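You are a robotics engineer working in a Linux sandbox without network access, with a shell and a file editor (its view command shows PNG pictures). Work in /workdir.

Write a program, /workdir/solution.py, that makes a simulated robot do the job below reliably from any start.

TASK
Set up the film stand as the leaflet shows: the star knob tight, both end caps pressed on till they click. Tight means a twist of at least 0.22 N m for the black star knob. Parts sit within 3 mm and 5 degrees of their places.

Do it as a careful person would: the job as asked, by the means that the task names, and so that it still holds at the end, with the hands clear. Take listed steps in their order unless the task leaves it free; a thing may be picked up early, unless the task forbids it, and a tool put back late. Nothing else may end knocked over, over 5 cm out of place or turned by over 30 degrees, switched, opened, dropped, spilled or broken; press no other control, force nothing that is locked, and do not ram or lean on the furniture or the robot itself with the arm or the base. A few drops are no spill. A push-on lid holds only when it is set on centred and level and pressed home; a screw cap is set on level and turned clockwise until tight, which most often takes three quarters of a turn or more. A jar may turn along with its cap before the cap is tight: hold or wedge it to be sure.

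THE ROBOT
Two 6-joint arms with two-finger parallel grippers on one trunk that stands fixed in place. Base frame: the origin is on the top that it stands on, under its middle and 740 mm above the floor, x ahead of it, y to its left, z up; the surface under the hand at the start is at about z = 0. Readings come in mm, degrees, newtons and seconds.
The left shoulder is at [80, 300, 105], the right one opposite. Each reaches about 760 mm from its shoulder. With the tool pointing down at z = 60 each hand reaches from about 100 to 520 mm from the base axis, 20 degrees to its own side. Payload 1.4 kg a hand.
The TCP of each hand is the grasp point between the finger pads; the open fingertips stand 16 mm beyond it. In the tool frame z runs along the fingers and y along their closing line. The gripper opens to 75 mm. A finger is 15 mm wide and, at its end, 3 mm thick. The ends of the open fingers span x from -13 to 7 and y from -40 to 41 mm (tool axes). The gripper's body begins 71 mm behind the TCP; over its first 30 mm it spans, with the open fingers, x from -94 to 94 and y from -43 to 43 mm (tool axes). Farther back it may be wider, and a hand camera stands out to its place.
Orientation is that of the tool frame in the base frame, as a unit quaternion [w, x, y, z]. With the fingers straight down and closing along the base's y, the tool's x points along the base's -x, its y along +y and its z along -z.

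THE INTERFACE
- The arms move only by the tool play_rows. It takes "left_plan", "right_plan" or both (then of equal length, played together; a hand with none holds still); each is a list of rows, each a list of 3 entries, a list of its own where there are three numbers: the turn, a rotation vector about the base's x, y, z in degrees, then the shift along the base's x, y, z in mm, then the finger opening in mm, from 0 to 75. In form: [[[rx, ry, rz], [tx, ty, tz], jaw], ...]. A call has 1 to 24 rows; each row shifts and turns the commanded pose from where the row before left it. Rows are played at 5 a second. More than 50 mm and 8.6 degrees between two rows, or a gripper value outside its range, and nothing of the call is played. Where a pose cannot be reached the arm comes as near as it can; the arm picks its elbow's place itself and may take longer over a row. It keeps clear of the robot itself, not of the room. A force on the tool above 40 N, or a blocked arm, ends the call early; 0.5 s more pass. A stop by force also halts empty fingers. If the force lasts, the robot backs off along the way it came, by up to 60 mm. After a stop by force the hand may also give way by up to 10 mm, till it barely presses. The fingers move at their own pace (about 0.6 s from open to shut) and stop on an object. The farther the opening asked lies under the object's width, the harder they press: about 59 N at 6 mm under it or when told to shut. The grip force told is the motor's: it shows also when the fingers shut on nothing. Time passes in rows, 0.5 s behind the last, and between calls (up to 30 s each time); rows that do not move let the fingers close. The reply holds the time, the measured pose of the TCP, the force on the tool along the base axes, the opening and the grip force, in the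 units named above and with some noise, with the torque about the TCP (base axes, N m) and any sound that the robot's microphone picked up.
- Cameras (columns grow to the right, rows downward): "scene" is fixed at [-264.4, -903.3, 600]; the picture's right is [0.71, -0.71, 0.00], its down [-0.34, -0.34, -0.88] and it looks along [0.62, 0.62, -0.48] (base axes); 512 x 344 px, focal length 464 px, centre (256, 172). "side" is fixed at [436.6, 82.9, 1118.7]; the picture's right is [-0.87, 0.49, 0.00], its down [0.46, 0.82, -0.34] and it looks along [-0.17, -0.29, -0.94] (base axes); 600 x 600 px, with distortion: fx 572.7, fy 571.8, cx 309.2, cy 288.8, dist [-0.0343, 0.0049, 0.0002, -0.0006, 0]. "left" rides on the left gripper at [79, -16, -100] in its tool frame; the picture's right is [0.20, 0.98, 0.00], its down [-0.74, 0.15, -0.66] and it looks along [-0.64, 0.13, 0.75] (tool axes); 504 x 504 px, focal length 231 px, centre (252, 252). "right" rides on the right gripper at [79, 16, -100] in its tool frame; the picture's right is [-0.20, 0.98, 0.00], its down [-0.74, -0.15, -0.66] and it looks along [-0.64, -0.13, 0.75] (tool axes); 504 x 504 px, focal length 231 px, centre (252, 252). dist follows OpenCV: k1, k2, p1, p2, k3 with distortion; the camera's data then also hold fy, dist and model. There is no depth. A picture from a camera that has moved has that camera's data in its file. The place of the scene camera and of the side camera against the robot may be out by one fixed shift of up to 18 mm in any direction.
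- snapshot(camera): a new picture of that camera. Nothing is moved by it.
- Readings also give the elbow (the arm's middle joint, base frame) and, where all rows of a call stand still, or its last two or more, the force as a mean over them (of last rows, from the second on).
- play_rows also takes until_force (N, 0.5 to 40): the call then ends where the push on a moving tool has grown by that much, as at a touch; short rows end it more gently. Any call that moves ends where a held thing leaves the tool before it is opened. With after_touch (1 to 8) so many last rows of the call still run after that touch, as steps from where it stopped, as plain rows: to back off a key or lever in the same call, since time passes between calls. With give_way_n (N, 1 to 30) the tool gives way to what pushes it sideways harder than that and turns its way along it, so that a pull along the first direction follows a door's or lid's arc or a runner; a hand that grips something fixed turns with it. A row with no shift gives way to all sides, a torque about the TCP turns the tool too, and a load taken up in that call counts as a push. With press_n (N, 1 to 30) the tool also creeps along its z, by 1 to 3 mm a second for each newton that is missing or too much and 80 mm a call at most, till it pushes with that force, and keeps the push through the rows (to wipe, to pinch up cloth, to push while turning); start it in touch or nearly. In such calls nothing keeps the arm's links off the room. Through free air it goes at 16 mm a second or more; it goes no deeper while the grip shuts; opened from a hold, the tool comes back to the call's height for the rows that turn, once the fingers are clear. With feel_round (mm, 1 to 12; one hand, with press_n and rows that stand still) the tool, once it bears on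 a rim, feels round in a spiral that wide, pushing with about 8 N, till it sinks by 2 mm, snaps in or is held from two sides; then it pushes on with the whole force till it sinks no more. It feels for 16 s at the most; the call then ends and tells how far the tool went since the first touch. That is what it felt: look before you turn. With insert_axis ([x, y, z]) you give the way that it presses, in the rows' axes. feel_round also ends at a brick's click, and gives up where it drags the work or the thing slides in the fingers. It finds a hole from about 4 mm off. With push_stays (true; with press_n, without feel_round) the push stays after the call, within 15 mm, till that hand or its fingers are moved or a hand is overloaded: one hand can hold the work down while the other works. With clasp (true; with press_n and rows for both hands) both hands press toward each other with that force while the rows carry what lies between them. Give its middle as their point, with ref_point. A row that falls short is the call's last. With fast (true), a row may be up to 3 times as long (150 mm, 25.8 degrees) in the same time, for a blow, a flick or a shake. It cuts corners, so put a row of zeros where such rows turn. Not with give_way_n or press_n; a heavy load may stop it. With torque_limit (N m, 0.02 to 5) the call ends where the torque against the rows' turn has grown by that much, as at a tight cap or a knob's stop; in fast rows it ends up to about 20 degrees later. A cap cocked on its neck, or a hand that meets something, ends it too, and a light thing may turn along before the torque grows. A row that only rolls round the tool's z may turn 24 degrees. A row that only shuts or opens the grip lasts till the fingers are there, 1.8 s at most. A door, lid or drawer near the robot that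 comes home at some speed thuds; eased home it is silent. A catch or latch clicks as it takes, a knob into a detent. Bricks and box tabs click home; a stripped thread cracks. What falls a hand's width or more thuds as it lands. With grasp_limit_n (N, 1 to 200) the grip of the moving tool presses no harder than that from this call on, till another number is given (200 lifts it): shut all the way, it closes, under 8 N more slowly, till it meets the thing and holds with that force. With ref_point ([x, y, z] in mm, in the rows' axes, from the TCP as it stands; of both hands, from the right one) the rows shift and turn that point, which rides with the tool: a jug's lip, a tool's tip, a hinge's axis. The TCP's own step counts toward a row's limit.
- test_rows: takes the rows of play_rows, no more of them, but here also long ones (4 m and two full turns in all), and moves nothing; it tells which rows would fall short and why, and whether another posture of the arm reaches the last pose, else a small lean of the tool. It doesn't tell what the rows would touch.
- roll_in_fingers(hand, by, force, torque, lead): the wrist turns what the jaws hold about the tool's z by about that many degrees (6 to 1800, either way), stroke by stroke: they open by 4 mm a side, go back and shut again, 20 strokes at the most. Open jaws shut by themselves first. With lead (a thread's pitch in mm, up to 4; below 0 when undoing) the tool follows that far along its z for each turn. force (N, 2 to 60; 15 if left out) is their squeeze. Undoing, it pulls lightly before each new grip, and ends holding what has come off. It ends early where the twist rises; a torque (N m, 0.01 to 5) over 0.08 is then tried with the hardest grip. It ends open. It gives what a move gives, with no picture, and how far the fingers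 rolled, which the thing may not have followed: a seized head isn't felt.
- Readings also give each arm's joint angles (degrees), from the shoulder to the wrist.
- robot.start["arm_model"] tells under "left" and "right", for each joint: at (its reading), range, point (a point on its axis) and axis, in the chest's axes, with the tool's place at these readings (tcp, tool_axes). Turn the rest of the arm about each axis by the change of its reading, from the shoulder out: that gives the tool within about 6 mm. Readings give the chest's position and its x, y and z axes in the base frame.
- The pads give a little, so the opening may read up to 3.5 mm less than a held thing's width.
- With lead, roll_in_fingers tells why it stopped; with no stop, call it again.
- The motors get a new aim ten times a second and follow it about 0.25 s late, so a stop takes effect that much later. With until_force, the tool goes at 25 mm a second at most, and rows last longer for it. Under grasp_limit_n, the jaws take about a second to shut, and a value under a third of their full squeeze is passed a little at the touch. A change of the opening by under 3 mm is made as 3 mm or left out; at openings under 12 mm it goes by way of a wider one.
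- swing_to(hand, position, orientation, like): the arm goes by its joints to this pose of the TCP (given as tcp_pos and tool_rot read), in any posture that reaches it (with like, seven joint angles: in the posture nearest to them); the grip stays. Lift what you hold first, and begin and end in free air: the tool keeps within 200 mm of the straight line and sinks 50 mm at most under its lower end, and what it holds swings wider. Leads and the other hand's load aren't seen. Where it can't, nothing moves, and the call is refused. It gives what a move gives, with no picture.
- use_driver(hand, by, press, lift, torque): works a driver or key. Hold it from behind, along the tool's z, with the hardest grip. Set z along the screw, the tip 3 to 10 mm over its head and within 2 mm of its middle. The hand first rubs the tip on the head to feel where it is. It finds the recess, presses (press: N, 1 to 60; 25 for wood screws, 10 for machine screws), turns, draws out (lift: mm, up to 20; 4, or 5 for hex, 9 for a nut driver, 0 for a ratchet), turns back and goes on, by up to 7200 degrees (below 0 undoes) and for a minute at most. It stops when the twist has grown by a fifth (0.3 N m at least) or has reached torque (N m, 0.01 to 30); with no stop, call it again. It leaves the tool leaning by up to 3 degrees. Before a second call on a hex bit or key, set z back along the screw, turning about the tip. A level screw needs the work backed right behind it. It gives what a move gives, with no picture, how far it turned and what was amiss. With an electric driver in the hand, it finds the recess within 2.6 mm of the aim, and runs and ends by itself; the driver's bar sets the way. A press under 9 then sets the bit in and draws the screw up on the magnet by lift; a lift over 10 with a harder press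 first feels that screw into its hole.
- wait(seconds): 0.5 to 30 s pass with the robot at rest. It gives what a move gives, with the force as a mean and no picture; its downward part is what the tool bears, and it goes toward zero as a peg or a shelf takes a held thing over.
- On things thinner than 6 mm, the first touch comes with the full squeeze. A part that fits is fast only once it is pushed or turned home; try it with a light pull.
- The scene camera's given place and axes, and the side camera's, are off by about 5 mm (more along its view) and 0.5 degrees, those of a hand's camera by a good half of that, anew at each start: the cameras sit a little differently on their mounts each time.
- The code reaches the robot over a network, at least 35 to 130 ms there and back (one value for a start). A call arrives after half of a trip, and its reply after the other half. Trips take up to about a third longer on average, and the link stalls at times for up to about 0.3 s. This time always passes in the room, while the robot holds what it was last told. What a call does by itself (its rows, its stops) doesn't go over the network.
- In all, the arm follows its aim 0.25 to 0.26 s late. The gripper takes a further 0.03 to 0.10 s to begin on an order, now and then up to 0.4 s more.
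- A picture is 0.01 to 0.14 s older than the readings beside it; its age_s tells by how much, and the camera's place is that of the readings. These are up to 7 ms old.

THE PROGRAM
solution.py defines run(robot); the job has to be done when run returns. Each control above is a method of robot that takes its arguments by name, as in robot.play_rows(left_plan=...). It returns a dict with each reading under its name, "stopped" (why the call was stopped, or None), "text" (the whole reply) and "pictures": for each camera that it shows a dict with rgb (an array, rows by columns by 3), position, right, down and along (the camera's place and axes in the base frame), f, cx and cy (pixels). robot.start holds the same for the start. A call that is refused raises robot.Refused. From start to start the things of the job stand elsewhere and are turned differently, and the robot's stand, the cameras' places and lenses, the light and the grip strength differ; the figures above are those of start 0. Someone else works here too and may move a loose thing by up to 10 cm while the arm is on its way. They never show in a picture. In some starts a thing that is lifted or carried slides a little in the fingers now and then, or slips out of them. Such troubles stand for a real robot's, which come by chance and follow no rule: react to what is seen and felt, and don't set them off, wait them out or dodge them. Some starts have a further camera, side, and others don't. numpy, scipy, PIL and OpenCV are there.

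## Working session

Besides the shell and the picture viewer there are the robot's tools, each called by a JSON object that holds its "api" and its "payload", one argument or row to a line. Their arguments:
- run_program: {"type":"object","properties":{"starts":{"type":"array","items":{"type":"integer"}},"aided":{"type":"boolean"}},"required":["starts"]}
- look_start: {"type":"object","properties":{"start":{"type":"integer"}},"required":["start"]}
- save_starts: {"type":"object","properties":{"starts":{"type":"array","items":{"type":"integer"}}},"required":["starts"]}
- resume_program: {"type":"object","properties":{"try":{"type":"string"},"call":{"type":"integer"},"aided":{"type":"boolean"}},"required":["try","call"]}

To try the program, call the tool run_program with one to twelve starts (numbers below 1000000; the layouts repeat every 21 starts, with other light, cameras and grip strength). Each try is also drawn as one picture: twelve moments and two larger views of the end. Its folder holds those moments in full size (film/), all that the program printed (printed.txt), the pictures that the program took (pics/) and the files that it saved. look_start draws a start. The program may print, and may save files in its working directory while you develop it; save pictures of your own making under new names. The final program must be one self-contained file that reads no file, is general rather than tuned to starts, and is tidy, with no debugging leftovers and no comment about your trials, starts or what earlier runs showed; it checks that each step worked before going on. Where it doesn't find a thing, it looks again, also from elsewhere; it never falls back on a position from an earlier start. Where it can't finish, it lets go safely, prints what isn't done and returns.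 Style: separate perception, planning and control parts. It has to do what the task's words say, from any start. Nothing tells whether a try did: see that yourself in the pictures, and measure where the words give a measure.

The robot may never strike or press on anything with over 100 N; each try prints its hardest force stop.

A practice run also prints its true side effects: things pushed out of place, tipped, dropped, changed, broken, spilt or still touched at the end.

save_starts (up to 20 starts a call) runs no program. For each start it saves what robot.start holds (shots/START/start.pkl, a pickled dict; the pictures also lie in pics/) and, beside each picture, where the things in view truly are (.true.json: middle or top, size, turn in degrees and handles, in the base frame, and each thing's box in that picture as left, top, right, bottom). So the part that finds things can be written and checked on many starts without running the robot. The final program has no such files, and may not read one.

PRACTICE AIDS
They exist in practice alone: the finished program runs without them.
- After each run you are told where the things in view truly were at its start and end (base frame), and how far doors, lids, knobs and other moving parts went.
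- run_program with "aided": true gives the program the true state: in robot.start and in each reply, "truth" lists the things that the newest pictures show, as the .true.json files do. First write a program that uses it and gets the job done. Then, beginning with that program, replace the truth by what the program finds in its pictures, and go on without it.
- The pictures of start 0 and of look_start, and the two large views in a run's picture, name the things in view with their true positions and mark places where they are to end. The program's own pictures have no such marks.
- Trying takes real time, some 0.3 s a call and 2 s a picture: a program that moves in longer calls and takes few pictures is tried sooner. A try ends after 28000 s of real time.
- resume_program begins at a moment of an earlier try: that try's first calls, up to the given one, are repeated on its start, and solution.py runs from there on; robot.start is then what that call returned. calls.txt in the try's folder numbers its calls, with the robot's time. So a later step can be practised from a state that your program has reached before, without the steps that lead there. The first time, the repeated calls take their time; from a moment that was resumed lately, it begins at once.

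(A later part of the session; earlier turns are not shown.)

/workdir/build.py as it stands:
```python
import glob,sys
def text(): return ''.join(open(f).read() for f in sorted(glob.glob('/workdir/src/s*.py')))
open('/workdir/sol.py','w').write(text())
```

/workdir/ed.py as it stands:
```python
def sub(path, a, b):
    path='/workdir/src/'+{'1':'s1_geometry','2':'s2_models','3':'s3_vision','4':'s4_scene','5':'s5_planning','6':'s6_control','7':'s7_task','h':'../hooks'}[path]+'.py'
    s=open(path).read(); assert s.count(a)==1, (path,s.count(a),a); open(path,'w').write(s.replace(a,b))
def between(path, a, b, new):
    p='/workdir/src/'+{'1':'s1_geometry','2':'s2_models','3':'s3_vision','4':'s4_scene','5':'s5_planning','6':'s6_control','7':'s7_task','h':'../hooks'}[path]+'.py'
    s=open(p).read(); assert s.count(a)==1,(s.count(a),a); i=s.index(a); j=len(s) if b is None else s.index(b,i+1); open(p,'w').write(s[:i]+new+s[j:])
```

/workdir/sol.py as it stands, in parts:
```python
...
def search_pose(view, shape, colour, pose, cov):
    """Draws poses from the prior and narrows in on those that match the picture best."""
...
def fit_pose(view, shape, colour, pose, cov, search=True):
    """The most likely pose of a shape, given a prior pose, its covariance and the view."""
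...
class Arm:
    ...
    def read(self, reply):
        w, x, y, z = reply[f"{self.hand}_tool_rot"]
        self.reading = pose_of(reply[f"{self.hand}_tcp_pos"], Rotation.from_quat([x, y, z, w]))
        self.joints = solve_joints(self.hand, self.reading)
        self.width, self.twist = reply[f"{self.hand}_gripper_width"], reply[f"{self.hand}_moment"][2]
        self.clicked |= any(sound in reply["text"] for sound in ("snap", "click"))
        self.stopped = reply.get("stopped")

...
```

```bash
cd /workdir; cat src/s2_models.py
```

```text
# ======================================================================================
# Models: the shapes of the parts, the stand and the robot
# ======================================================================================

def along_line(a, b, spacing):
    """Rows of a point, and the stretch of line that it stands for, from a to b."""
    count = max(1, round(norm(b - a) / spacing))
    return [(a + (b - a) * (k + 0.5) / count, (b - a) / count) for k in range(count)]


class Solid:
    """A convex body. An edge sample holds a point, a tangent and the normals on both sides."""

    def __init__(self, corners):
        corners = np.asarray(corners, float)
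        hull = ConvexHull(corners)
        self.corners = corners[hull.vertices]
        self.planes = np.unique(hull.equations.round(5), axis=0)
        self.middle = (corners.min(0) + corners.max(0)) / 2
        self.radius = norm(corners - self.middle).max()
        normals, edges = hull.equations[:, :3], []
        for face, others in enumerate(hull.neighbors):
            for k, other in enumerate(others):
                if face < other and normals[face] @ normals[other] < 0.9999:
                    ends = corners[np.delete(hull.simplices[face], k)]
                    edges += [(*sample, normals[face], normals[other])
                              for sample in along_line(*ends, max(1.5, self.radius / 40))]
        self.edges = np.array(edges)

    def distance(self, points):
        return (points @ self.planes[:, :3].T + self.planes[:, 3]).max(-1)

    def entry(self, eye, rays, swell):
        """At what multiple of each ray it enters the swollen body; infinity where it misses."""
        result = np.full(len(rays), np.inf)
        near = norm(np.cross(rays, self.middle - eye)) < (self.radius + 2 * abs(swell)) * norm(rays)
        if near.any():
            speed = rays[near] @ self.planes[:, :3].T + 1e-9
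            reach = (swell - self.planes[:, 3] - self.planes[:, :3] @ eye) / speed
            enter = np.where(speed < 0, reach, 0).max(1)
            leave = np.where(speed > 0, reach, np.inf).min(1)
            result[near] = np.where(enter < leave, enter, np.inf)
        return result


def circle(radius, z, at=(0, 0), sides=40):
    a = np.linspace(0, 2 * np.pi, sides, endpoint=False)
    return np.c_[at[0] + radius * np.cos(a), at[1] + radius * np.sin(a), np.full(sides, z)]


def lathe(*profile, at=(0, 0), sides=40):
    """A convex turned body from (radius, height) pairs."""
    return Solid(np.vstack([circle(radius, z, at, sides) for radius, z in profile]))


def block(xs, ys, zs):
    return Solid(list(itertools.product(xs, ys, zs)))


def rim(radius, z, facing=1, at=(0, 0)):
    """Edge samples round a hole in a level face."""
    points = circle(radius, z, at, max(16, int(4 * radius)))
    tangents = (np.roll(points, -1, 0) - np.roll(points, 1, 0)) / 2
    normals = np.tile(UP * facing, (len(points), 1))
    return np.stack([points, tangents, normals, normals], 1)


class Shape:
    """A thing made of convex bodies, with the rims of its holes. A smooth one shows no creases."""

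    def __init__(self, *solids, rims=(), smooth=False):
        self.solids, self.smooth = solids, smooth
        self.edges = np.concatenate([solid.edges for solid in solids] + list(rims))
        self.corners = np.vstack([solid.corners for solid in solids])
        self.radius = norm(self.corners[:, :2]).max()

    def distance(self, points):
        return np.min([solid.distance(points) for solid in self.solids], 0)

    def entry(self, eye, rays, swell):
        return np.min([solid.entry(eye, rays, swell) for solid in self.solids], 0)

    @lru_cache(maxsize=None)
    def skin(self, spacing):
        """Points spread over the surface."""
        points = [self.corners, self.edges[:, 0]]
        for solid in self.solids:
            low, high = solid.corners.min(0), solid.corners.max(0)
            axes = [np.linspace(a, b, int((b - a) / spacing) + 2) for a, b in zip(low, high)]
            grid = np.stack(np.meshgrid(*axes), -1).reshape(-1, 3)
            depths = grid @ solid.planes[:, :3].T + solid.planes[:, 3]
            depth, normal = depths.max(1), solid.planes[depths.argmax(1), :3]
            points.append((grid - normal * depth[:, None])[(depth < 0.1) & (depth > -spacing / 2)])
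        points = np.vstack(points)
        points = points[self.distance(points) > -0.5]
        return points[np.unique(np.round(points / spacing), axis=0, return_index=True)[1]]


@dataclass(frozen=True, eq=False)
class Kind:
    """A sort of thing. Its frame lies in the middle of its foot, as it stands in the assembly.

    The shapes follow the edges that a camera sees, which lie a little inside the rounded corners.
    """
    name: str
    colour: str
    shape: Shape
    height: float
    width: float = 0.0  # across its y, where it is held
    tips: tuple = ()  # how far above its foot the fingertips are in the usual grip and in a high one
    pinches: tuple = ()  # how far above its foot it can be pinched for turning it over
    rests: tuple = ((0, 0),)  # angles from upright at which it can lie, and from which it still tips back there
    symmetry: float = 0.0  # it looks the same after a turn by this; 0 stands for any turn
    two_ended: bool = False
    count: int = 1

    @property
    def opening(self):
        return min(75.0, self.width + 17.0)

    def resting(self, angle):
        """Its pose on the table with its middle over the origin and its axis leaning by an angle toward x."""
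        pose = turn(1, angle) @ turn(2, self.symmetry / 2 * (45 < angle < 135)) @ shift(0, 0, -self.height / 2)
        inset = self.shape.corners[:, 2].min() * abs(pose[2, 2])
        return raised(pose, inset - apply(pose, self.shape.corners)[:, 2].min())


def drum(radius, height, hole, bevel):
    return Shape(lathe((radius, bevel), (radius, height - bevel)),
                 rims=[rim(hole, height - bevel), rim(hole, bevel, -1)])


def plug(flange_up):
    def level(z):
        return 30 - z if flange_up else z
    return Shape(lathe((27, level(0.4)), (27, level(9.5))),
                 lathe((18.6, level(9.5)), (18.6, level(18.6)), (15.5, level(30))),
                 rims=[rim(5.9, level(30), 1 - 2 * flange_up), rim(5.6, level(0.4), 2 * flange_up - 1)])


def star_knob():
    profile = ((7.7, 8), (8, 8.3), (8, 22.2), (7.4, 23.5), (6.2, 24))
    lobes = [lathe(*profile, at=direction(yaw) * 16, sides=16) for yaw in range(0, 360, 60)]
    return Shape(lathe((13, 0), (13, 24), sides=24), *lobes, rims=[rim(5.3, 24), rim(5.3, 0, -1)], smooth=True)


def film_roll():
    return Shape(lathe((27.6, 4.6), (27.6, 55.4)), lathe((21.8, 0), (21.8, 60)), rims=[rim(19, 60), rim(19, 0, -1)])


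def tie_bar():
    return Shape(block((-42, 42), (-12, 12), (0.2, 9.8)),
                 rims=[rim(4.5, z, facing, (x, 0)) for x in (-30.1, 30.1) for z, facing in ((9.8, 1), (0.2, -1))])


def end_cap():
    return Shape(lathe((7.5, 0), (8, 0.5), (8, 14.5), (6.8, 15.5), (5, 16)), rims=[rim(5, 0, -1)], smooth=True)


def roller_holder():
    return Shape(block((-60, 60), (-30, 30), (0.5, 11.5)),
                 *(lathe((3.5, 11.5), (3.5, 40), at=(x, 0), sides=12) for x in (-30, 30)))


CORK = Kind("cork brake disc", "brown", drum(30, 10, 5.5, 0.3), height=10, width=60, tips=(2.5, 4.5),
            pinches=(5,), rests=((0, 50), (90, 90)), two_ended=True)
RED_PLUG = Kind("red core plug", "red", plug(flange_up=False), height=30, width=54, tips=(2.5, 14),
                pinches=(5, 23), rests=((0, 50), (119, 128), (180, 180)))
FILM_ROLL = Kind("black film roll", "dusky", film_roll(), height=60, width=56, tips=(24, 36),
                 pinches=(30, 42), rests=((0, 20), (90, 90)), two_ended=True)
YELLOW_PLUG = Kind("yellow core plug", "yellow", plug(flange_up=True), height=30, width=54, tips=(18, 21),
                   pinches=(25, 7), rests=((0, 24), (61, 98), (180, 180)))
RING = Kind("steel pressure ring", "pale", drum(16, 10, 6.2, 0.2), height=10, width=32, tips=(2.5, 4.5),
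            pinches=(5,), rests=((0, 45), (90, 90)), two_ended=True)
KNOB = Kind("black star knob", "black", star_knob(), height=24, width=42, tips=(8, 13),
            pinches=(14,), rests=((0, 24), (90, 104), (180, 180)), symmetry=60)
ROLLER = Kind("white guide roller", "pale", drum(11, 75, 4.5, 0.4), height=75, width=22, tips=(42, 58),
              pinches=(60, 45), rests=((0, 4), (90, 90)), two_ended=True, count=2)
TIE_BAR = Kind("tie bar", "pale", tie_bar(), height=10, width=24, tips=(2.5, 4.5),
               pinches=(6,), rests=((0, 58), (90, 90)), symmetry=180, two_ended=True)
CAP = Kind("green end cap", "green", end_cap(), height=16, width=16, tips=(4, 8),
           pinches=(8,), rests=((0, 24), (90, 115), (180, 180)), count=2)
HOLDER = Kind("roller holder", "brown", roller_holder(), height=40, symmetry=180)
LOOSE_KINDS = (HOLDER, RED_PLUG, YELLOW_PLUG, CORK, FILM_ROLL, KNOB, CAP, ROLLER, TIE_BAR, RING)

SPINDLE, PINS = vec(0, 55, 126), (vec(-20, -30, 108), vec(20, -75, 108))
STAND = Kind("film stand", "blue", Shape(block((-60, 60), (-115, 115), (0.7, 11)), *(
    lathe((radius, 11), (radius, top[2] - 1.1), (radius - 1.1, top[2]), at=top, sides=24)
    for top, radius in ((SPINDLE, 4.7), (PINS[0], 3.85), (PINS[1], 3.85)))), height=126, symmetry=360)


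@dataclass(frozen=True, eq=False)
class Step:
    """A step of the leaflet: what goes over which post, the height at which its foot ends up,
    and how far it may slide down by itself where the gripper has no room to follow."""
    kind: Kind
    post: np.ndarray
    height: float
    slide: float = 0.0

    @property
    def depth(self):
        return self.post[2] - self.height

    @property
    def pose(self):
        """The part's place in the stand's frame."""
        return shift(*self.post[:2], self.height) @ turn(2, heading(PINS[1] - PINS[0]))


STEPS = (
    Step(CORK, SPINDLE, 12, slide=60), Step(RED_PLUG, SPINDLE, 22, slide=50), Step(FILM_ROLL, SPINDLE, 32, slide=10),
    Step(YELLOW_PLUG, SPINDLE, 72, slide=10), Step(RING, SPINDLE, 102), Step(KNOB, SPINDLE, 112),
    Step(ROLLER, PINS[0], 12, slide=20), Step(ROLLER, PINS[1], 12, slide=20),
    Step(TIE_BAR, (PINS[0] + PINS[1]) / 2, 87), Step(CAP, PINS[0], 98), Step(CAP, PINS[1], 98))


def prism(half_length, *section):
    return Solid([(x, y, z) for x in (-half_length, half_length) for y, z in section])


LEAFLET = Kind("leaflet", "paper", Shape(prism(210, (-96, 3), (-93, 1.5), (46, 263.5), (43, 265))),
               height=265, symmetry=360)
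LEAFLET_BULK = Shape(prism(210, (-97, 0), (-97, 4), (42, 266), (48, 266), (97, 0)))

FINGER_SECTIONS = ((16, -4.4, 2.7), (-11, -29.3, 7.5), (-24, -41.2, 12.9), (-42, -60, 20.6), (-51, -94, 24.5),
                   (-70, -94, 24.5))


def finger_solids(jaw, sections):
    """Both fingers between cross-sections, each given as its z, its farthest x and its thickness."""
    return [Solid([(x, side * (jaw / 2 + w), z) for z, far, thick in pair for x in (far, 6) for w in (0, thick)])
            for side in (1, -1) for pair in zip(sections, sections[1:])]


@lru_cache(maxsize=None)
def fingers(jaw):
    """The slender ends of the fingers in the tool's frame."""
    return Shape(*finger_solids(jaw, FINGER_SECTIONS[:3]), smooth=True)


@lru_cache(maxsize=None)
def palm(jaw):
    """The rest of the gripper in the tool's frame."""
    return Shape(*finger_solids(jaw, FINGER_SECTIONS[2:]), block((-94, 4), (-45, 45), (-100, -64)))


@lru_cache(maxsize=None)
def hand_camera(hand):
    """The camera and its stick in the tool's frame."""
    lens = CAMERA_MOUNT[hand]
    body = apply(lens, np.array(list(itertools.product((-16, 16), (-16, 16), (-28, -1)))))
    stick = [(x, y + dy, z + dz) for x, y, z in ((-20, 0, -125), lens[:3, 3] - lens[:3, 2] * 18)
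             for dy in (-7, 7) for dz in (-7, 7)]
    return Shape(Solid(body), Solid(stick))


ARM_BALLS = (
    ((0, 0, 0, 52), (0, 0, 65, 42), (0, 0, 130, 42), (0, 0, 195, 45), (0, 0, 264, 60)),
    ((40, 0, 55, 55), (100, 0, 60, 36), (150, 0, 60, 35), (200, 0, 60, 35), (245, 0, 60, 42)),
    ((0, 0, 35, 40), (0, 0, 0, 40), (60, 0, 0, 42)),
    ((-44, 0, -140, 38), (-44, 0, -110, 38)))

ROBOT_POLE = Shape(
    lathe((51, 0), (51, 42), sides=16), lathe((46, 42), (46, 56), (31, 100), sides=12),
    Solid(np.vstack([circle(23, 95, at=(4, 0), sides=8), circle(28, 700, at=(-235, 0), sides=8)])))
ROBOT_FEET = Shape(
    *(block((22, 98), (y - 102, y + 102), (0, 4)) for y in (-300, 300)),
    *(lathe((36, 0), (48, 60), (48, 140), at=(60, y), sides=12) for y in (-300, 300)), *ROBOT_POLE.solids)


@dataclass(eq=False)
class Thing:
    """A thing of the job and where it is believed to be."""
    kind: Kind
    pose: np.ndarray
    quality: float = 0.0
    fitted: bool = False
    stay: bool = False  # it may stay where it is till its turn comes
    askew: bool = False  # it leans or hangs on something instead of lying in one of its rests

    @property
    def place(self):
        return self.pose[:3, 3]

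    @property
    def middle(self):
        return apply(self.pose, UP * self.kind.height / 2)

    @property
    def bottom(self):
        return apply(self.pose, self.kind.shape.corners)[:, 2].min()

    @property
    def angle(self):
        """How far it is from upright."""
        angle = angle_between(self.pose[:3, 2], UP)
        return min(angle, 180 - angle) if self.kind.two_ended else angle

    @property
    def reversed(self):
        """Its pose if it were turned end for end."""
        return self.pose @ shift(0, 0, self.kind.height) @ turn(0, 180)

    @property
    def ends(self):
        """The poses in which it looks as it does, apart from turns about its axis."""
        return [self.pose] + [self.reversed] * self.kind.two_ended

    @property
    def inside(self):
        """Some points a little under its surface."""
        skin = self.kind.shape.skin(6)
        return 0.75 * apply(self.pose, skin[::len(skin) // 60 | 1]) + 0.25 * self.middle

    def play(self, across, up, yaw):
        """The covariance of its pose if its middle and its heading are in doubt by so much."""
        lever, lean = np.eye(6), 2 + yaw / 2 if self.askew else 0.1
        lever[:3, 3:] = np.radians(np.cross(np.eye(3), self.place - self.middle).T)
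        shows_yaw = self.kind.symmetry or abs(self.pose[2, 2]) < 0.99
        return lever @ spread(across, across, up + 2 * self.askew, lean, lean, yaw if shows_yaw else 0.1) @ lever.T

    def overlaps(self, other):
        """Whether the two would fill much of the same room."""
        return any((a.kind.shape.distance(apply(inverse(a.pose), b.inside)) < 0).mean() > 0.15
                   for a, b in ((self, other), (other, self)))
```

```bash
cd /workdir; cat src/s3_vision.py; cat hooks.py; cat x1.py; cat off.py; cat t63.py
```

```text
# ======================================================================================
# Perception: fitting shapes to pictures
# ======================================================================================

def sample(image, pixels, method=cv2.INTER_LINEAR):
    """The image's values at a two-dimensional array of pixel positions."""
    return cv2.remap(image, pixels.astype(np.float32), None, method, borderMode=cv2.BORDER_REPLICATE)


LEVELS = np.arange(1024.0)
LIGHT = np.where(LEVELS > 10, ((LEVELS + 14) / 269) ** 2.4, LEVELS / 3295)  # the light that an sRGB level stands for


def colour_cast(rgb):
    """A hand camera's colour cast, judged by the body of the gripper, which it always has in view."""
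    cast = LIGHT[np.asarray(rgb)[410:490, 200:300]].mean((0, 1)) / (1, 1, 0.85)
    return cast / cast.prod() ** (1 / 3)


def balanced(rgb, cast):
    """A picture without its colour cast. Clipped channels are filled in from the others, as for a pale colour."""
    image = cv2.LUT(rgb, np.interp(LIGHT[:256, None, None] / cast, LIGHT, LEVELS).astype(np.float32) + 0.1)
    spots = np.nonzero(rgb > 248)[:2]
    values, clipped = image[spots], rgb[spots] > 248
    low = np.where(clipped, values.max(1, keepdims=True), values).min(1, keepdims=True)
    high = np.where(clipped, low, values).max(1, keepdims=True)
    image[spots] = np.maximum(values, clipped * low ** 2 / high)
    return image


class Picture:
    """A hand camera's picture and how the arm stood for it. Edges are worked out only where they are asked for."""

    def __init__(self, hand, data, joints, jaw, cast=1.0):
        self.hand, self.joints, self.jaw = hand, joints, jaw
        self.raw, self.cast = np.ascontiguousarray(data["rgb"], np.uint8), cast
        self.focal, self.centre = data["f"], vec(data["cx"], data["cy"]) - 0.5
        self.size = vec(*self.raw.shape[1::-1])
        self.masks = {}

    def tones(self):
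        """Logarithmic brightness, greenness and warmth."""
        mix = np.float32([[0.3, 0.5, 0.2], [-0.5, 1, -0.5], [0.5, 0, -0.5]])
        return cv2.transform(np.log(balanced(cv2.GaussianBlur(self.raw, (0, 0), 0.8), self.cast) + 4), mix)

    def window(self, pixels):
        """The first pixel and the slices of a window round a two-dimensional array of pixel positions."""
        low = np.clip(pixels.min((0, 1)) - 12, 0, self.size - 4).astype(int)
        high = np.maximum(pixels.max((0, 1)) + 13, low + 4).astype(int)
        return low, np.s_[low[1]:high[1], low[0]:high[0]]

    def slopes(self, window):
        """Gradients of brightness and of two colour differences, against the local brightness."""
        mix = np.float32([[0.3, 0.5, 0.2], [-0.8, 1.6, -0.8], [0.7, 0, -0.7]])
        image = cv2.GaussianBlur(cv2.transform(balanced(self.raw[window], self.cast), mix), (0, 0), 0.6)
        level = cv2.GaussianBlur(image[..., 0], (0, 0), 6)[..., None] + 40
        return [cv2.Scharr(image, -1, dx, 1 - dx) / (32 * level) for dx in (1, 0)]

    def edge_field(self, window):
        """Edge strength from 0 to 1 as a vector that turns twice as fast as the edge."""
        gx, gy = self.slopes(window)
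        doubled = [product @ np.ones(3, np.float32) for product in (gx * gx - gy * gy, 2 * gx * gy)]
        return np.dstack(doubled / (cv2.magnitude(*doubled) + 0.035 ** 2))

    def pixels(self, points):
        """Where points given in the camera's axes appear."""
        return points[..., :2] / np.maximum(points[..., 2:], 1) * self.focal + self.centre

    def rays(self, pixels):
        flat = (pixels - self.centre) / self.focal
        return np.concatenate([flat, np.ones_like(flat[..., :1])], -1)

    def inside(self, pixels, border=3):
        return np.all((pixels > border) & (pixels < self.size - 1 - border), -1)

    def nearest_edges(self, pixels, normals, reach):
        """How far along each normal the best edge lies, and how clear it is from 0 to 1."""
        steps = np.arange(-reach - 1, reach + 1.01, 0.5)
        line = pixels[:, None] + normals[:, None] * steps[:, None]
        corner, window = self.window(line)
        gx, gy = (sample(slope, line - corner, cv2.INTER_CUBIC) for slope in self.slopes(window))
        nx, ny = normals.T[:, :, None, None]
        across, lengthwise = norm(gx * nx + gy * ny), norm(gx * ny - gy * nx)
        before, here, after = across[:, :-2], across[:, 1:-1], across[:, 2:]
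        power = np.maximum(here ** 2 - 3 * lengthwise[:, 1:-1] ** 2, 0)
        clear = (here >= before) * (here >= after) * power / (power + 0.02 ** 2)
        best = (clear * here ** 0.5 * np.exp(-(steps[1:-1] / reach) ** 2)).argmax(1)
        a, b, c, clear = (v[np.arange(len(best)), best] for v in (before, here, after, clear))
        return steps[best + 1] + 0.25 * np.clip((c - a) / (2 * b - a - c + 1e-9), -1, 1), clear


@dataclass
class View:
    """A picture with its camera's place, the colour masks for it and what may hide things in it."""
    picture: Picture
    camera: np.ndarray
    table_tone: np.ndarray
    screens: list = field(default_factory=list)

    def mask(self, colour, window=np.s_[:]):
        """Ones where the picture has a colour."""
        masks = self.picture.masks
        if not masks:
            masks.update({name: np.packbits(mask, 1) for name, mask in colour_masks(self.picture, self.table_tone)})
        return np.unpackbits(masks[colour], 1, self.picture.raw.shape[1])[window].astype(np.float32)

    def pixels(self, points):
        return self.picture.pixels(apply(inverse(self.camera), points))

    def ground(self, pixels, height):
        """Where the rays through pixels come down to a height."""
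        rays = self.picture.rays(pixels) @ self.camera[:3, :3].T
        drop = (height - self.camera[2, 3]) / np.minimum(rays[..., 2:], -0.02)
        return self.camera[:3, 3] + rays * drop

    def open_to(self, points):
        """Which points lie in the picture and are hidden by none of the screens."""
        eye = self.camera[:3, 3]
        shown = self.picture.inside(self.pixels(points))
        for shape, pose, swell in self.screens:
            if shown.any():
                shown[shown] = shape.entry(
                    apply(inverse(pose), eye), (points[shown] - eye) @ pose[:3, :3], swell) > 1
        return shown


class Outline:
    """The edges of a shape as a view would show them, and how they move when it is nudged."""

    def __init__(self, view, shape, pose, most=160):
        eye = apply(inverse(pose), view.camera[:3, 3])
        edges = shape.edges
        facing = np.einsum("nij,nj->ni", edges[:, 2:], eye - edges[:, 0]) > 0
        bend = (edges[:, 2] * edges[:, 3]).sum(1)
        border = facing[:, 0] != facing[:, 1]
        keep = border | (facing.all(1) & ((bend < 0.6) | (bend > 0.99999)))
        edges, border = edges[keep], border[keep]
        rays = edges[:, 0] - eye
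        length = norm(np.cross(rays, edges[:, 1])) / norm(rays) ** 2 * view.picture.focal
        count = np.cumsum(length) // max(2.0, length.sum() / (1.5 * most))
        keep = np.diff(count, prepend=-1) > 0
        edges, border, rays = edges[keep], border[keep], rays[keep]
        entry = shape.entry(eye, rays, -0.25)
        points, outer = apply(pose, edges[:, 0]), border & np.isinf(entry)
        shown = entry > 1
        if shape.smooth:
            shown &= outer | np.all(edges[:, 2] == edges[:, 3], 1)
        keep = shown & view.open_to(points)
        self.share, self.outer = keep.sum() / max(1, shown.sum()), outer[keep]
        edges, rays, points = edges[keep], rays[keep], points[keep]
        facing = np.einsum("nij,nj->ni", edges[:, 2:], rays) < 0
        self.on_top = self.outer & np.any(facing & (edges[:, 2:] @ pose[2, :3] > 0.7), 1)
        normals = np.cross(rays, edges[:, 1])
        normals *= np.where((normals * edges[:, 2:].sum(1)).sum(1) < 0, -1, 1)[:, None]
        normals = (normals @ pose[:3, :3].T @ view.camera[:3, :3])[:, :2]
        self.normals = normals / (norm(normals)[:, None] + 1e-9)
        self.points, self.pixels = points, view.pixels(points)
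        arms = points - pose[:3, 3]
        moves = [np.broadcast_to(axis, arms.shape) for axis in np.eye(3)]
        moves += [np.radians(np.cross(axis, arms)) for axis in np.eye(3)]
        self.motion = np.stack([view.pixels(points + move * 0.01) - self.pixels for move in moves], -1) * 100

    def scores(self, view, steps, colour, blur):
        """How well edges and colour agree with the outline after each of the steps."""
        pixels = self.pixels + np.einsum("nik,sk->sni", self.motion, steps)
        corner, window = view.picture.window(pixels)
        edges, mask = (cv2.GaussianBlur(image, (0, 0), blur)
                       for image in (view.picture.edge_field(window), view.mask(colour, window)))
        (nx, ny), step, pixels = self.normals.T, self.normals * (1.5 + blur / 2), pixels - corner
        doubled = sample(edges, pixels)
        score = doubled[..., 0] * (nx * nx - ny * ny) + doubled[..., 1] * 2 * nx * ny
        score += self.outer * (sample(mask, pixels - step) - 0.7 * sample(mask, pixels + step))
        return score.mean(1)


@dataclass
class Fit:
    """A shape's pose in one view.

    Support is the share of its outline that the picture confirms. Tint is the share that has its colour,
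    all round or else along its top: the sides of a pale thing may take on the table's tone.
    """
    pose: np.ndarray
    cov: np.ndarray
    support: float = 0.0
    tint: float = 0.0
    share: float = 0.0
    count: int = 0

    @property
    def quality(self):
        return self.support * min(1.0, self.tint / 0.55)


def search_pose(view, shape, colour, pose, cov):
    """Draws poses from the prior and narrows in on those that match the picture best."""
    random = np.random.default_rng(0)
    weights, step, scatter = np.linalg.inv(cov), np.zeros(6), cov
    for _ in range(6):
        outline = Outline(view, shape, nudge(pose, step), most=70)
        if len(outline.pixels) < 8:
            break
        wander = np.sqrt(np.einsum("nik,kl,nil->n", outline.motion, scatter, outline.motion).mean())
        if wander < 0.9:
            break
        trials = random.standard_normal((900 if wander > 5 else 300, 6)) @ np.linalg.cholesky(scatter).T * 1.4
        trials[0] = 0
        scores = outline.scores(view, trials, colour, np.clip(wander / 4, 0.7, 3))
        scores -= 0.006 * np.einsum("si,ij,sj->s", trials + step, weights, trials + step)
        best = trials[np.argsort(-scores)[:12]]
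        scatter = 0.5 * np.cov(best.T) + 0.12 * scatter
        step = step + best[0]
    return step


def fit_pose(view, shape, colour, pose, cov, search=True):
    """The most likely pose of a shape, given a prior pose, its covariance and the view."""
    step = np.r_[search_pose(view, shape, colour, pose, cov) if search else np.zeros(6), 0]
    prior = block_diag(np.linalg.inv(cov), 1 / 0.15 ** 2)
    for reach in (2.5, 2.0, 1.5, 1.5):
        outline = Outline(view, shape, nudge(pose, step[:6]))
        if len(outline.pixels) < 8:
            return Fit(pose, cov)
        offsets, clear = view.picture.nearest_edges(outline.pixels, outline.normals, reach)
        slopes = np.c_[np.einsum("ni,nik->nk", outline.normals, outline.motion), outline.outer]
        offsets, change = offsets - step[6] * outline.outer, np.zeros(7)
        for scale in (reach / 2, reach / 3, reach / 4):
            weights = clear / (1 + ((offsets - slopes @ change) / scale) ** 2) ** 2 / 0.4 ** 2
            information = slopes.T @ (slopes * weights[:, None]) + prior
            change = np.linalg.solve(information, slopes.T @ (weights * offsets) - prior @ step)
        step += change
    agreed = (np.abs(offsets - slopes @ change) < 0.8) & (clear > 0.35)
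    tints = sample(view.mask(colour), (outline.pixels - 2 * outline.normals)[None])[0]
    tint = max(tints[part].sum() / max(3, part.sum()) for part in (outline.outer, outline.on_top))
    return Fit(nudge(pose, step[:6]), np.linalg.inv(information)[:6, :6],
               agreed.mean(), tint, outline.share, len(agreed))


def colour_masks(picture, table_tone):
    """Each colour's name and its pixels, judged against the table's tone so that the light drops out."""
    level, green, warm = cv2.split(picture.tones() - np.float32([0, *table_tone]))
    like_table = (np.abs(green) < 0.05) & (np.abs(warm) < 0.09)
    light = level - np.percentile(level[like_table] if like_table.sum() > 2000 else level, 70)
    yield "table", like_table & (light > -1.0)
    yield "blue", (warm < -0.2) & (green < 0.15)
    yield "red", (green < -0.24) & (warm > 0.07)
    yield "yellow", (warm > 0.3) & (green > 0.08) & (green > warm - 0.33)
    yield "brown", (warm > 0.15) & (green < warm - 0.19) & (green > -0.22) & (green < 0.12)
    yield "green", (green > 0.2) & (warm < 0.15) & (light > -1.8)
    yield "black", light < -0.85
    yield "dusky", (light < -0.6) & (np.abs(green) < 0.16) & (np.abs(warm - 0.1) < 0.2) | (light < -1.6)
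    yield "paper", (green < -0.06) & (green > -0.25) & (np.abs(warm) < 0.25) & (light > -0.3)
    yield "pale", (green < -0.04) & (green > -0.25) & (warm > -0.25) & (warm < 0.12) & (light > -0.9)


# ---- development hooks
import pickle as _pk, time as _t, traceback as _tb
np.set_printoptions(suppress=True, precision=2, linewidth=200)
_F = None; _PICS = []; _R = {}
def L(*a):
    print(f"[{_R.get('n',0)} {_R.get('t',0):.0f}s]", *a, file=_F, flush=True)
class _Robot:
    def __init__(s, r): s.r, s.start, s.Refused = r, r.start, r.Refused; _R['n'] = 0
    def __getattr__(s, n):
        def f(**k):
            r = getattr(s.r, n)(**k); _R['n'] += 1; _R['t'] = r.get('time_s', _R.get('t', 0))
            if 'truth' in r: _R['truth'] = r['truth']
            if n == 'play_rows':
                h = 'left' if 'left_plan' in k else 'right'; rows = k[h + '_plan']
                odd = [l[:150] for l in r['text'].split('\n') if not l.startswith(('time_s', 'left_', 'right_', 'chest', 'truth')) and 'joints allow' not in l]
                o = {a: b for a, b in k.items() if 'plan' not in a and a != 'insert_axis'}
                if odd or o or _R.get('v'): L('ODD' if odd else '  ', h[0], len(rows), np.sum([x[1] for x in rows], 0).round(1), o, r[h + '_tcp_pos'], 'F', r[h + '_ft_force'], 'M', r[h + '_moment'], 'w', r[h + '_gripper_width'], odd)
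            return r
        return f
def _wrap(cls, name, after):
    old = getattr(cls, name)
    def f(self, *a, **k):
        r = old(self, *a, **k); after(self, r, *a, **k); return r
    setattr(cls, name, f)
Picture.rgb = property(lambda p: balanced(p.raw, p.cast))
def _keep(tag, picture, view, thing_kind, pose, fit=None):
    if not _R.get('live'): return
    if not hasattr(picture, 'file'): _R['k'] = _R.get('k', 0) + 1; picture.file = f"b{_R['k']}.png"; cv2.imwrite(picture.file, picture.rgb.clip(0, 255).round().astype(np.uint8))
    _PICS.append(dict(n=_R.get('n', 0), tag=tag, hand=picture.hand, file=picture.file, f=picture.focal, c=picture.centre, joints=picture.joints, jaw=picture.jaw, camera=view, kind=thing_kind.name, pose=pose))
def _obs(S, r, p, t, *a, **k):
    _keep('obs', p, S.calibration.camera(p), t.kind, r.pose if r else t.pose, r)
    if S.wall: L('obs', t.kind.name, r and f's{r.support:.2f} sh{r.share:.2f} {r.pose[:3, 3].round(1)}', t.place.round(1))
_wrap(Scene, 'observe', _obs)
def _sl(S, r, p, kind, pose):
    T = S.calibration.tool(p.hand, p.joints); _keep('load', p, S.calibration.camera(p), kind, r.pose if r else T @ pose)
    if r: L('load', kind.name, f's{r.support:.2f} sh{r.share:.2f}', 'shift', difference(inverse(T) @ r.pose, pose).round(1), 'at', apply(inverse(S.stand.pose), r.pose[:3, 3]))
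    else: L('load NOT SEEN')
_wrap(Scene, 'see_load', _sl)
def _ck(S, r, p, t, cov, h=0):
    if cov[2, 2] > 4:
        _keep('check', p, S.calibration.camera(p), t.kind, r.pose if r else t.pose); L('seat', h, t.kind.name, r and f's{r.support:.2f} sh{r.share:.2f} n{r.count} {(r.pose[:3, 3] - t.place).round(1)}')
    elif r and r.share > .7 and (r.support < .5 or norm(r.pose[:3, 3] - t.place) > 4):
        _keep('review', p, S.calibration.camera(p), t.kind, r.pose); L('review', t.kind.name, f's{r.support:.2f} tint{r.tint:.2f} {(r.pose[:3, 3] - t.place).round(1)}')
_wrap(Scene, 'check', _ck)
_wrap(Scene, 'lose', lambda S, r, t, w: L('LOSE', t.kind.name, w))
def _fp(S, r, fresh, *a, **k):
    L('parts', len(S.things), [k.name for k in S.missing()], *(f'| {t.kind.name} {t.middle.round()} a{t.angle:.0f}{"!" * bool(t.askew)} q{t.quality:.2f} {_tr(t)}' for t in r if len(r) < 5))
    for t in r[:2]:
        for p in fresh[-2:]: _keep('found', p, S.calibration.camera(p), t.kind, t.pose)
_wrap(Scene, 'reconsider', lambda S, r, t, P: (L('parts', len(S.things), [k.name for k in S.missing()], *(f'| {x.kind.name} {x.middle.round()} a{x.angle:.0f}{"!" * bool(x.askew)} q{x.quality:.2f} {_tr(x)}' for x in S.things[-1:] if x.kind is t.kind and t not in S.phantoms), '| again'), [_keep('found', p, S.calibration.camera(p), t.kind, (t if t in S.phantoms else S.things[-1]).pose) for p in P]))
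def _tr(t):
    x = true_of(t.kind, t.middle); return f"TRUE {x['centre']} a{x['tilt']}" if x else ''
_wrap(Scene, 'find_parts', _fp)
def _la(J, r, *a):
    if r: _keep('look', r, J.calibration.camera(r), STAND, J.scene.stand.pose); L('look', r.hand, r.joints.round())
_wrap(Job, 'look', _la)
_oi = Job.inspect
def _insp(J, t): save_state(J, 'inspect', kind=t.kind.name, index=J.scene.things.index(t)); _oi(J, t); save_state(J, 'inspected', truth=true_of(t.kind, t.middle), kind=t.kind.name)
Job.inspect = _insp
_wrap(Planner, 'next_transfer', lambda P, r, t, s=None: L('PLAN', r and f'{r.thing.kind.name} {r.thing.place} {r.hand} tilt {angle_between(r.place.pose[:3, 2], -UP):.0f} cost {r.cost:.1f} lift {r.place.away[2]:.0f}/{r.seat.rise:.0f} back {norm(r.pick.away[:2]):.0f} skew {r.grip.skew} from {r.thing.angle:.0f}deg/tool {angle_between(r.pick.pose[:3, 2], -UP):.0f}' + ('' if r.seat is s else f' PARK {r.seat.pose[:3, 3]} at {angle_between(r.seat.pose[:3, 2], UP):.0f}deg')))
_wrap(Planner, 'drag', lambda P, r, t: L('PLAN drag', t.kind.name, t.middle.round(), r and (r.hand, r.move.round(), round(angle_between(r.touch.pose[:3, 2], -UP)))))
_wrap(Arm, 'grip', lambda A, r, jaw, **k: jaw == 0 and L('grip', A.width))
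_wrap(Job, 'sunk', lambda J, r, a, s, seated: L('sunk', round(r, 1), difference(a.tool, seated)[:2]))
_si = Setback.__init__
Setback.__init__ = lambda s, *a: (_si(s, *a), L('SETBACK', *a))[0]
_KN = {k.name: k for k in LOOSE_KINDS + (STAND, LEAFLET)}
def save_state(J, tag, **extra):
    S = J.scene; C = S.calibration
    T = [S.stand, S.leaflet] + S.things + [a.load.thing for a in J.arms.values() if a.load]
    T += [t for t in C.things if t not in T]
    d = dict(T=[(t.kind.name, t.pose, t.quality, t.fitted, t.stay, t.askew) for t in T], n=len(S.things), tracked=[T.index(t) for t in C.things], cov=C.cov, errors=C.errors, traces=S.traces,
             casts={h: a.cast for h, a in J.arms.items()}, tones=S.tones, wall=S.wall, bare=np.packbits(S.bare), arms={h: (a.mount, a.jaw, a.load and (T.index(a.load.thing), a.load.pose, a.load.width), a.reading, a.width, {k: a.lens[k] for k in ('f', 'cx', 'cy')}) for h, a in J.arms.items()}, extra=extra)
    _pk.dump(d, open(f"state{_R['n']}.pkl", 'wb')); L('STATE', tag)
def load_state(robot, path, n=None):
    import glob; d = _pk.load(open(glob.glob(path)[0], 'rb')); init = Arm.__init__
    def fake(a, robot, hand, cal):
        a.robot, a.hand, a.calibration, a.clicked = robot, hand, cal, False; a.mount, a.jaw, a.load, a.reading, a.width, a.lens = d['arms'][hand]
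        a.cast = d.get('casts', {}).get(hand, 1.0); a.lens['rgb'] = np.zeros((504, 504, 3), np.uint8); a.joints = solve_joints(hand, a.reading)
        if robot.start and 'left_tcp_pos' in robot.start: a.read(robot.start)
    Arm.__init__ = fake; J = Job(robot); Arm.__init__ = init; S = J.scene; C = S.calibration
    T = [Thing(_KN[n], *x) for n, *x in d['T']]; S.stand, S.leaflet, S.things = T[0], T[1], T[2:2 + d['n']]
    C.things, C.cov, C.errors = [T[i] for i in d['tracked']], d['cov'], d['errors']; S.tones, S.wall, S.traces = d['tones'], d['wall'], d['traces']
    if len(C.errors['left']) == 15:
        C.errors = {h: np.insert(e, [9] * 3, 0) for h, e in C.errors.items()}; at = [9] * 3 + [24] * 3; C.cov = np.insert(np.insert(C.cov, at, 0, 0), at, 0, 1)
    S.cells = np.stack(np.meshgrid(np.arange(-150, 950, 5.0), np.arange(-900, 900, 5.0), [0.0], indexing="ij"), -1)[:, :, 0]
    S.bare = np.unpackbits(d['bare'])[:S.cells[..., 0].size].reshape(S.cells.shape[:2]).astype(bool)
    for a in J.arms.values():
        if a.load: a.load = Load(T[a.load[0]], a.load[1], a.width)
    J.planner.choose_rests()
    _R['n'] = n or int(path.split('state')[-1][:-4])
    return J, d['extra']
def go_on(robot, path):
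    J, _ = load_state(robot, path); k = sum(t.fitted for t in J.scene.things)
    for step in STEPS[k:]: J.insist(step)
    J.withdraw()
_wrap(Job, 'survey', lambda J, r: save_state(J, 'survey'))
_wrap(Job, 'fit', lambda J, r, s: save_state(J, 'fitted ' + s.kind.name))
_wrap(Job, 'take', lambda J, r, w: save_state(J, 'taken ' + w.thing.kind.name))
_wrap(Job, 'recover', lambda J, r: save_state(J, 'recovered'))
_run = run
def run(robot):
    global _F
    _F = open('log.txt', 'w'); t = _t.time(); _PICS.clear(); _R['live'] = 1
    try: _run(_Robot(robot))
    except Exception: L(_tb.format_exc()); print(_tb.format_exc()[-150:])
    _pk.dump(_PICS, open('pics.pkl', 'wb')); import resource; L('real', round(_t.time() - t), 'cpu', round(_t.process_time()), 'MB', resource.getrusage(0).ru_maxrss // 1024); _F.close()
# ---- deliberate drops for testing the recovery
_rng = np.random.default_rng(1)
def inject(choose):
    """choose(kind) -> fraction of the carry at which to open the fingers, or None"""
    send, above = Arm.send, Job.carry
    def go_above(J, arm, option):
        _R['drop'] = choose(arm.load.thing.kind)
        _R['goal'] = (shift(option.away) @ option.pose)[:3, 3]
        try: above(J, arm, option)
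        finally: _R['drop'] = None
    def f(arm, rows, **o):
        if _R.get('drop') and arm.load:
            at = arm.tool[:3, 3] + np.cumsum([r[1] for r in rows], 0); near = np.flatnonzero(norm((at - _R['goal'])[:, :2]) < _R['drop'])
            if len(near):
                k = min(max(near[0] - 1, 0), 17); _R['drop'] = None; L('DROP', arm.load.thing.kind.name, at[k].round())
                rows = rows[:k] + [[a, b, min(75, arm.width + 22)] for a, b, _ in (rows[k:] + [[[0, 0, 0], [0, 0, 0], 0]] * 3)[:3]] + [[[0, 0, 0], [0, 0, 0], 0]] * 4
        send(arm, rows, **o)
    Arm.send, Job.carry = f, go_above
def true_of(kind, where):
    T = [t for t in _R.get('truth') or [] if t['name'] == kind.name]
    return min(T, key=lambda t: norm(np.subtract(t['centre'], where)[:2]), default=None)
_seen = {}
def _choose(kind):
    n = _seen[kind] = _seen.get(kind, 0) + 1
    if n in ((1, 3) if kind.count == 2 else (1,)) and _rng.random() < (0.9 if kind is CAP else 0.35):
        return float(_rng.choice([70, 110, 160, 900]))
_run0 = run
def run(robot):
    global _rng
    _seen.clear(); _rng = np.random.default_rng(int(abs(robot.start['left_tcp_pos'][0] * 1000 + robot.start['right_tcp_pos'][2] * 10)))
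    if not _R.get('injected'): inject(_choose); _R['injected'] = 1
    _run0(robot)
# offline helpers with hooks: load states and pictures
import build, sys, glob, pickle, io
src=open('/workdir/sol.py').read()+open('/workdir/hooks.py').read()
exec(compile(src,'sol+hooks','exec'),globals())
_F=sys.stdout
from mont import mont
class Fake: start=None; Refused=Exception
def state(run,n): return load_state(Fake(),f'/workdir/runs/{run}*/state{n}.pkl')
def pics(run):
    f=glob.glob(f'/workdir/runs/{run}*/pics.pkl')[0]; P=pickle.load(open(f,'rb'))
    for d in P:
        if 'file' in d: d['jpg']=np.fromfile(f[:-8]+d['file'],np.uint8)
    return P
def pic(run,n):
    d=next(d for d in pics(run) if d['n']==n)
    return Picture(d['hand'],dict(rgb=cv2.imdecode(d['jpg'],1),f=d['f'],cx=d['c'][0]+.5,cy=d['c'][1]+.5),d['joints'],d['jaw'])
def draw(view,items,pad=14,size=600,whole=False):
    os_=[Outline(view,s,p,most=300) for s,p in items]; px=np.vstack([o.pixels for o in os_])
    if len(px)==0 or whole: lo,hi=np.zeros(2,int),np.array([503,503])
    else: lo=np.maximum(px.min(0)-pad,0).astype(int); hi=np.minimum(px.max(0)+pad,503).astype(int)
    k=size/max(hi-lo)
    c=cv2.resize((255*(view.picture.rgb[lo[1]:hi[1],lo[0]:hi[0],::-1]/255.)**.75).astype(np.uint8),None,fx=k,fy=k,interpolation=cv2.INTER_CUBIC)
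    for o in os_:
        for p,ou in zip(o.pixels,o.outer): cv2.circle(c,tuple((((p-lo+.5)*k-.5)*16).astype(int).tolist()),14,(255,0,255) if ou else (255,255,0),-1,cv2.LINE_AA,4)
    return c
KN=_KN
import json
def raw_pics(run,J,lo=1,hi=10**6,jaw=10):
    out=[]
    for f in sorted(glob.glob(f'/workdir/runs/{run}*/pics/*_[lr]*.json')):
        n=int(f.split('/')[-1][:3]); hand=f.split('_')[-1][:-5]
        if not lo<=n<=hi: continue
        d=json.load(open(f)); d['rgb']=cv2.imread(f[:-4]+'png')[...,::-1]; a=J.arms[hand]
        p=Picture(hand,d,solve_joints(hand,camera_of(d)@inverse(a.mount)),jaw,a.cast); p.n=n; out.append(p)
    return out
from off import *
from pv import dpic,dview
import os
runs=sorted(os.path.basename(d) for d in glob.glob('runs/04[0-9]_*')+glob.glob('runs/05*') if os.path.exists(d+'/pics.pkl'))
out=[];ims=[]
for run in runs:
    f=f'runs/{run}/pics.pkl'
    try: P=pickle.load(open(f,'rb'))
    except Exception: continue
    for d in P:
        if d['kind']!='green end cap' or d['tag'] not in('obs',) : continue
        if 'file' in d: d['jpg']=np.fromfile(f[:-8]+d['file'],np.uint8)
        v=dview(d); pose=d['pose']; eye=apply(inverse(pose),v.camera[:3,3]); z=16*(eye[2]>8); cos=abs(eye[2]-z)/norm(eye-UP*z)
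        t=v.picture.tones()
        a,b=(np.median(sample(t,v.pixels(apply(pose,circle(r,z)))[None])[0],0) for r in (1.5,6.3))
        out.append((a[0]-b[0],run,d['n'],z,cos,b[0],a[1]-b[1],Thing(CAP,pose).angle,d))
out.sort(key=lambda o:o[0])
for o in out[:62]: print(f'{o[0]:.2f}',*o[1:4],f'cos{o[4]:.2f} lv{o[5]:.2f} g{o[6]:.2f} a{o[7]:.0f}')
print(len(out),np.percentile([o[0] for o in out[62:]],[0,5,50,95,100]))
print([(round(float(o[0]),2),o[1],o[2]) for o in out[62:] if o[3]==0])
pickle.dump([o[-1] for o in out[:62]],open('/tmp/c.pkl','wb'))
```

```bash
cd /workdir; cat > /tmp/e.py <<'EOF'
from ed import *
sub('3','def fit_pose(view, shape, colour, pose, cov, search=True):','def fit_pose(view, shape, colour, pose, cov):')
sub('3','search_pose(view, shape, colour, pose, cov) if search else np.zeros(6), 0]','search_pose(view, shape, colour, pose, cov), 0]')
EOF
python /tmp/e.py; python build.py; awk 'length>120{print FILENAME":"FNR": "length": "$0}' src/*.py
python - <<'EOF'
import ast,re,collections
src=open('/workdir/sol.py').read(); t=ast.parse(src)
names=collections.Counter(re.findall(r'[A-Za-z_]\w*',src))
for n in ast.walk(t):
    if isinstance(n,(ast.FunctionDef,ast.ClassDef)) and names[n.name]<2: print('unused def',n.name)
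    if isinstance(n,ast.Name) and isinstance(n.ctx,ast.Store) and names[n.id]<2: print('unused name',n.id)
    if isinstance(n,ast.alias) and names[(n.asname or n.name).split('.')[-1]]<2: print('unused import',n.name)
    if isinstance(n,ast.FunctionDef):
        used={x.id for x in ast.walk(n) if isinstance(x,ast.Name) and isinstance(x.ctx,ast.Load)}
        for a in n.args.args:
            if a.arg not in used and a.arg!='self': print('unused arg',n.name,a.arg)
        for x in ast.walk(n):
            if isinstance(x,ast.Name) and isinstance(x.ctx,ast.Store) and x.id not in used and x.id!='_': print('unused local',n.name,x.id)
EOF
python -m pyflakes sol.py 2>&1 | head
```

```text
src/s4_scene.py:133: 121:         view = View(picture, self.calibration.camera(picture), self.tones[picture.hand], [(palm(round(jaw)), tool, 2.0)])
src/s5_planning.py:295: 121:                    if not other.fitted and other not in (thing, *without) and norm(other.place - seat.pose[:3, 3]) < 200)
src/s5_planning.py:360: 121:         """Bare places amid the things and the robot's feet, those first that are roomy, handy and away from its pole."""
src/s5_planning.py:496: 124:                  for height in thing.middle[2] + vec(65, 100, 140) for tilt in (0, 20, 40) for roll in range(-100, 101, 40)]
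unused def run
unused local find_stand count
python3.13: No module named pyflakes
```

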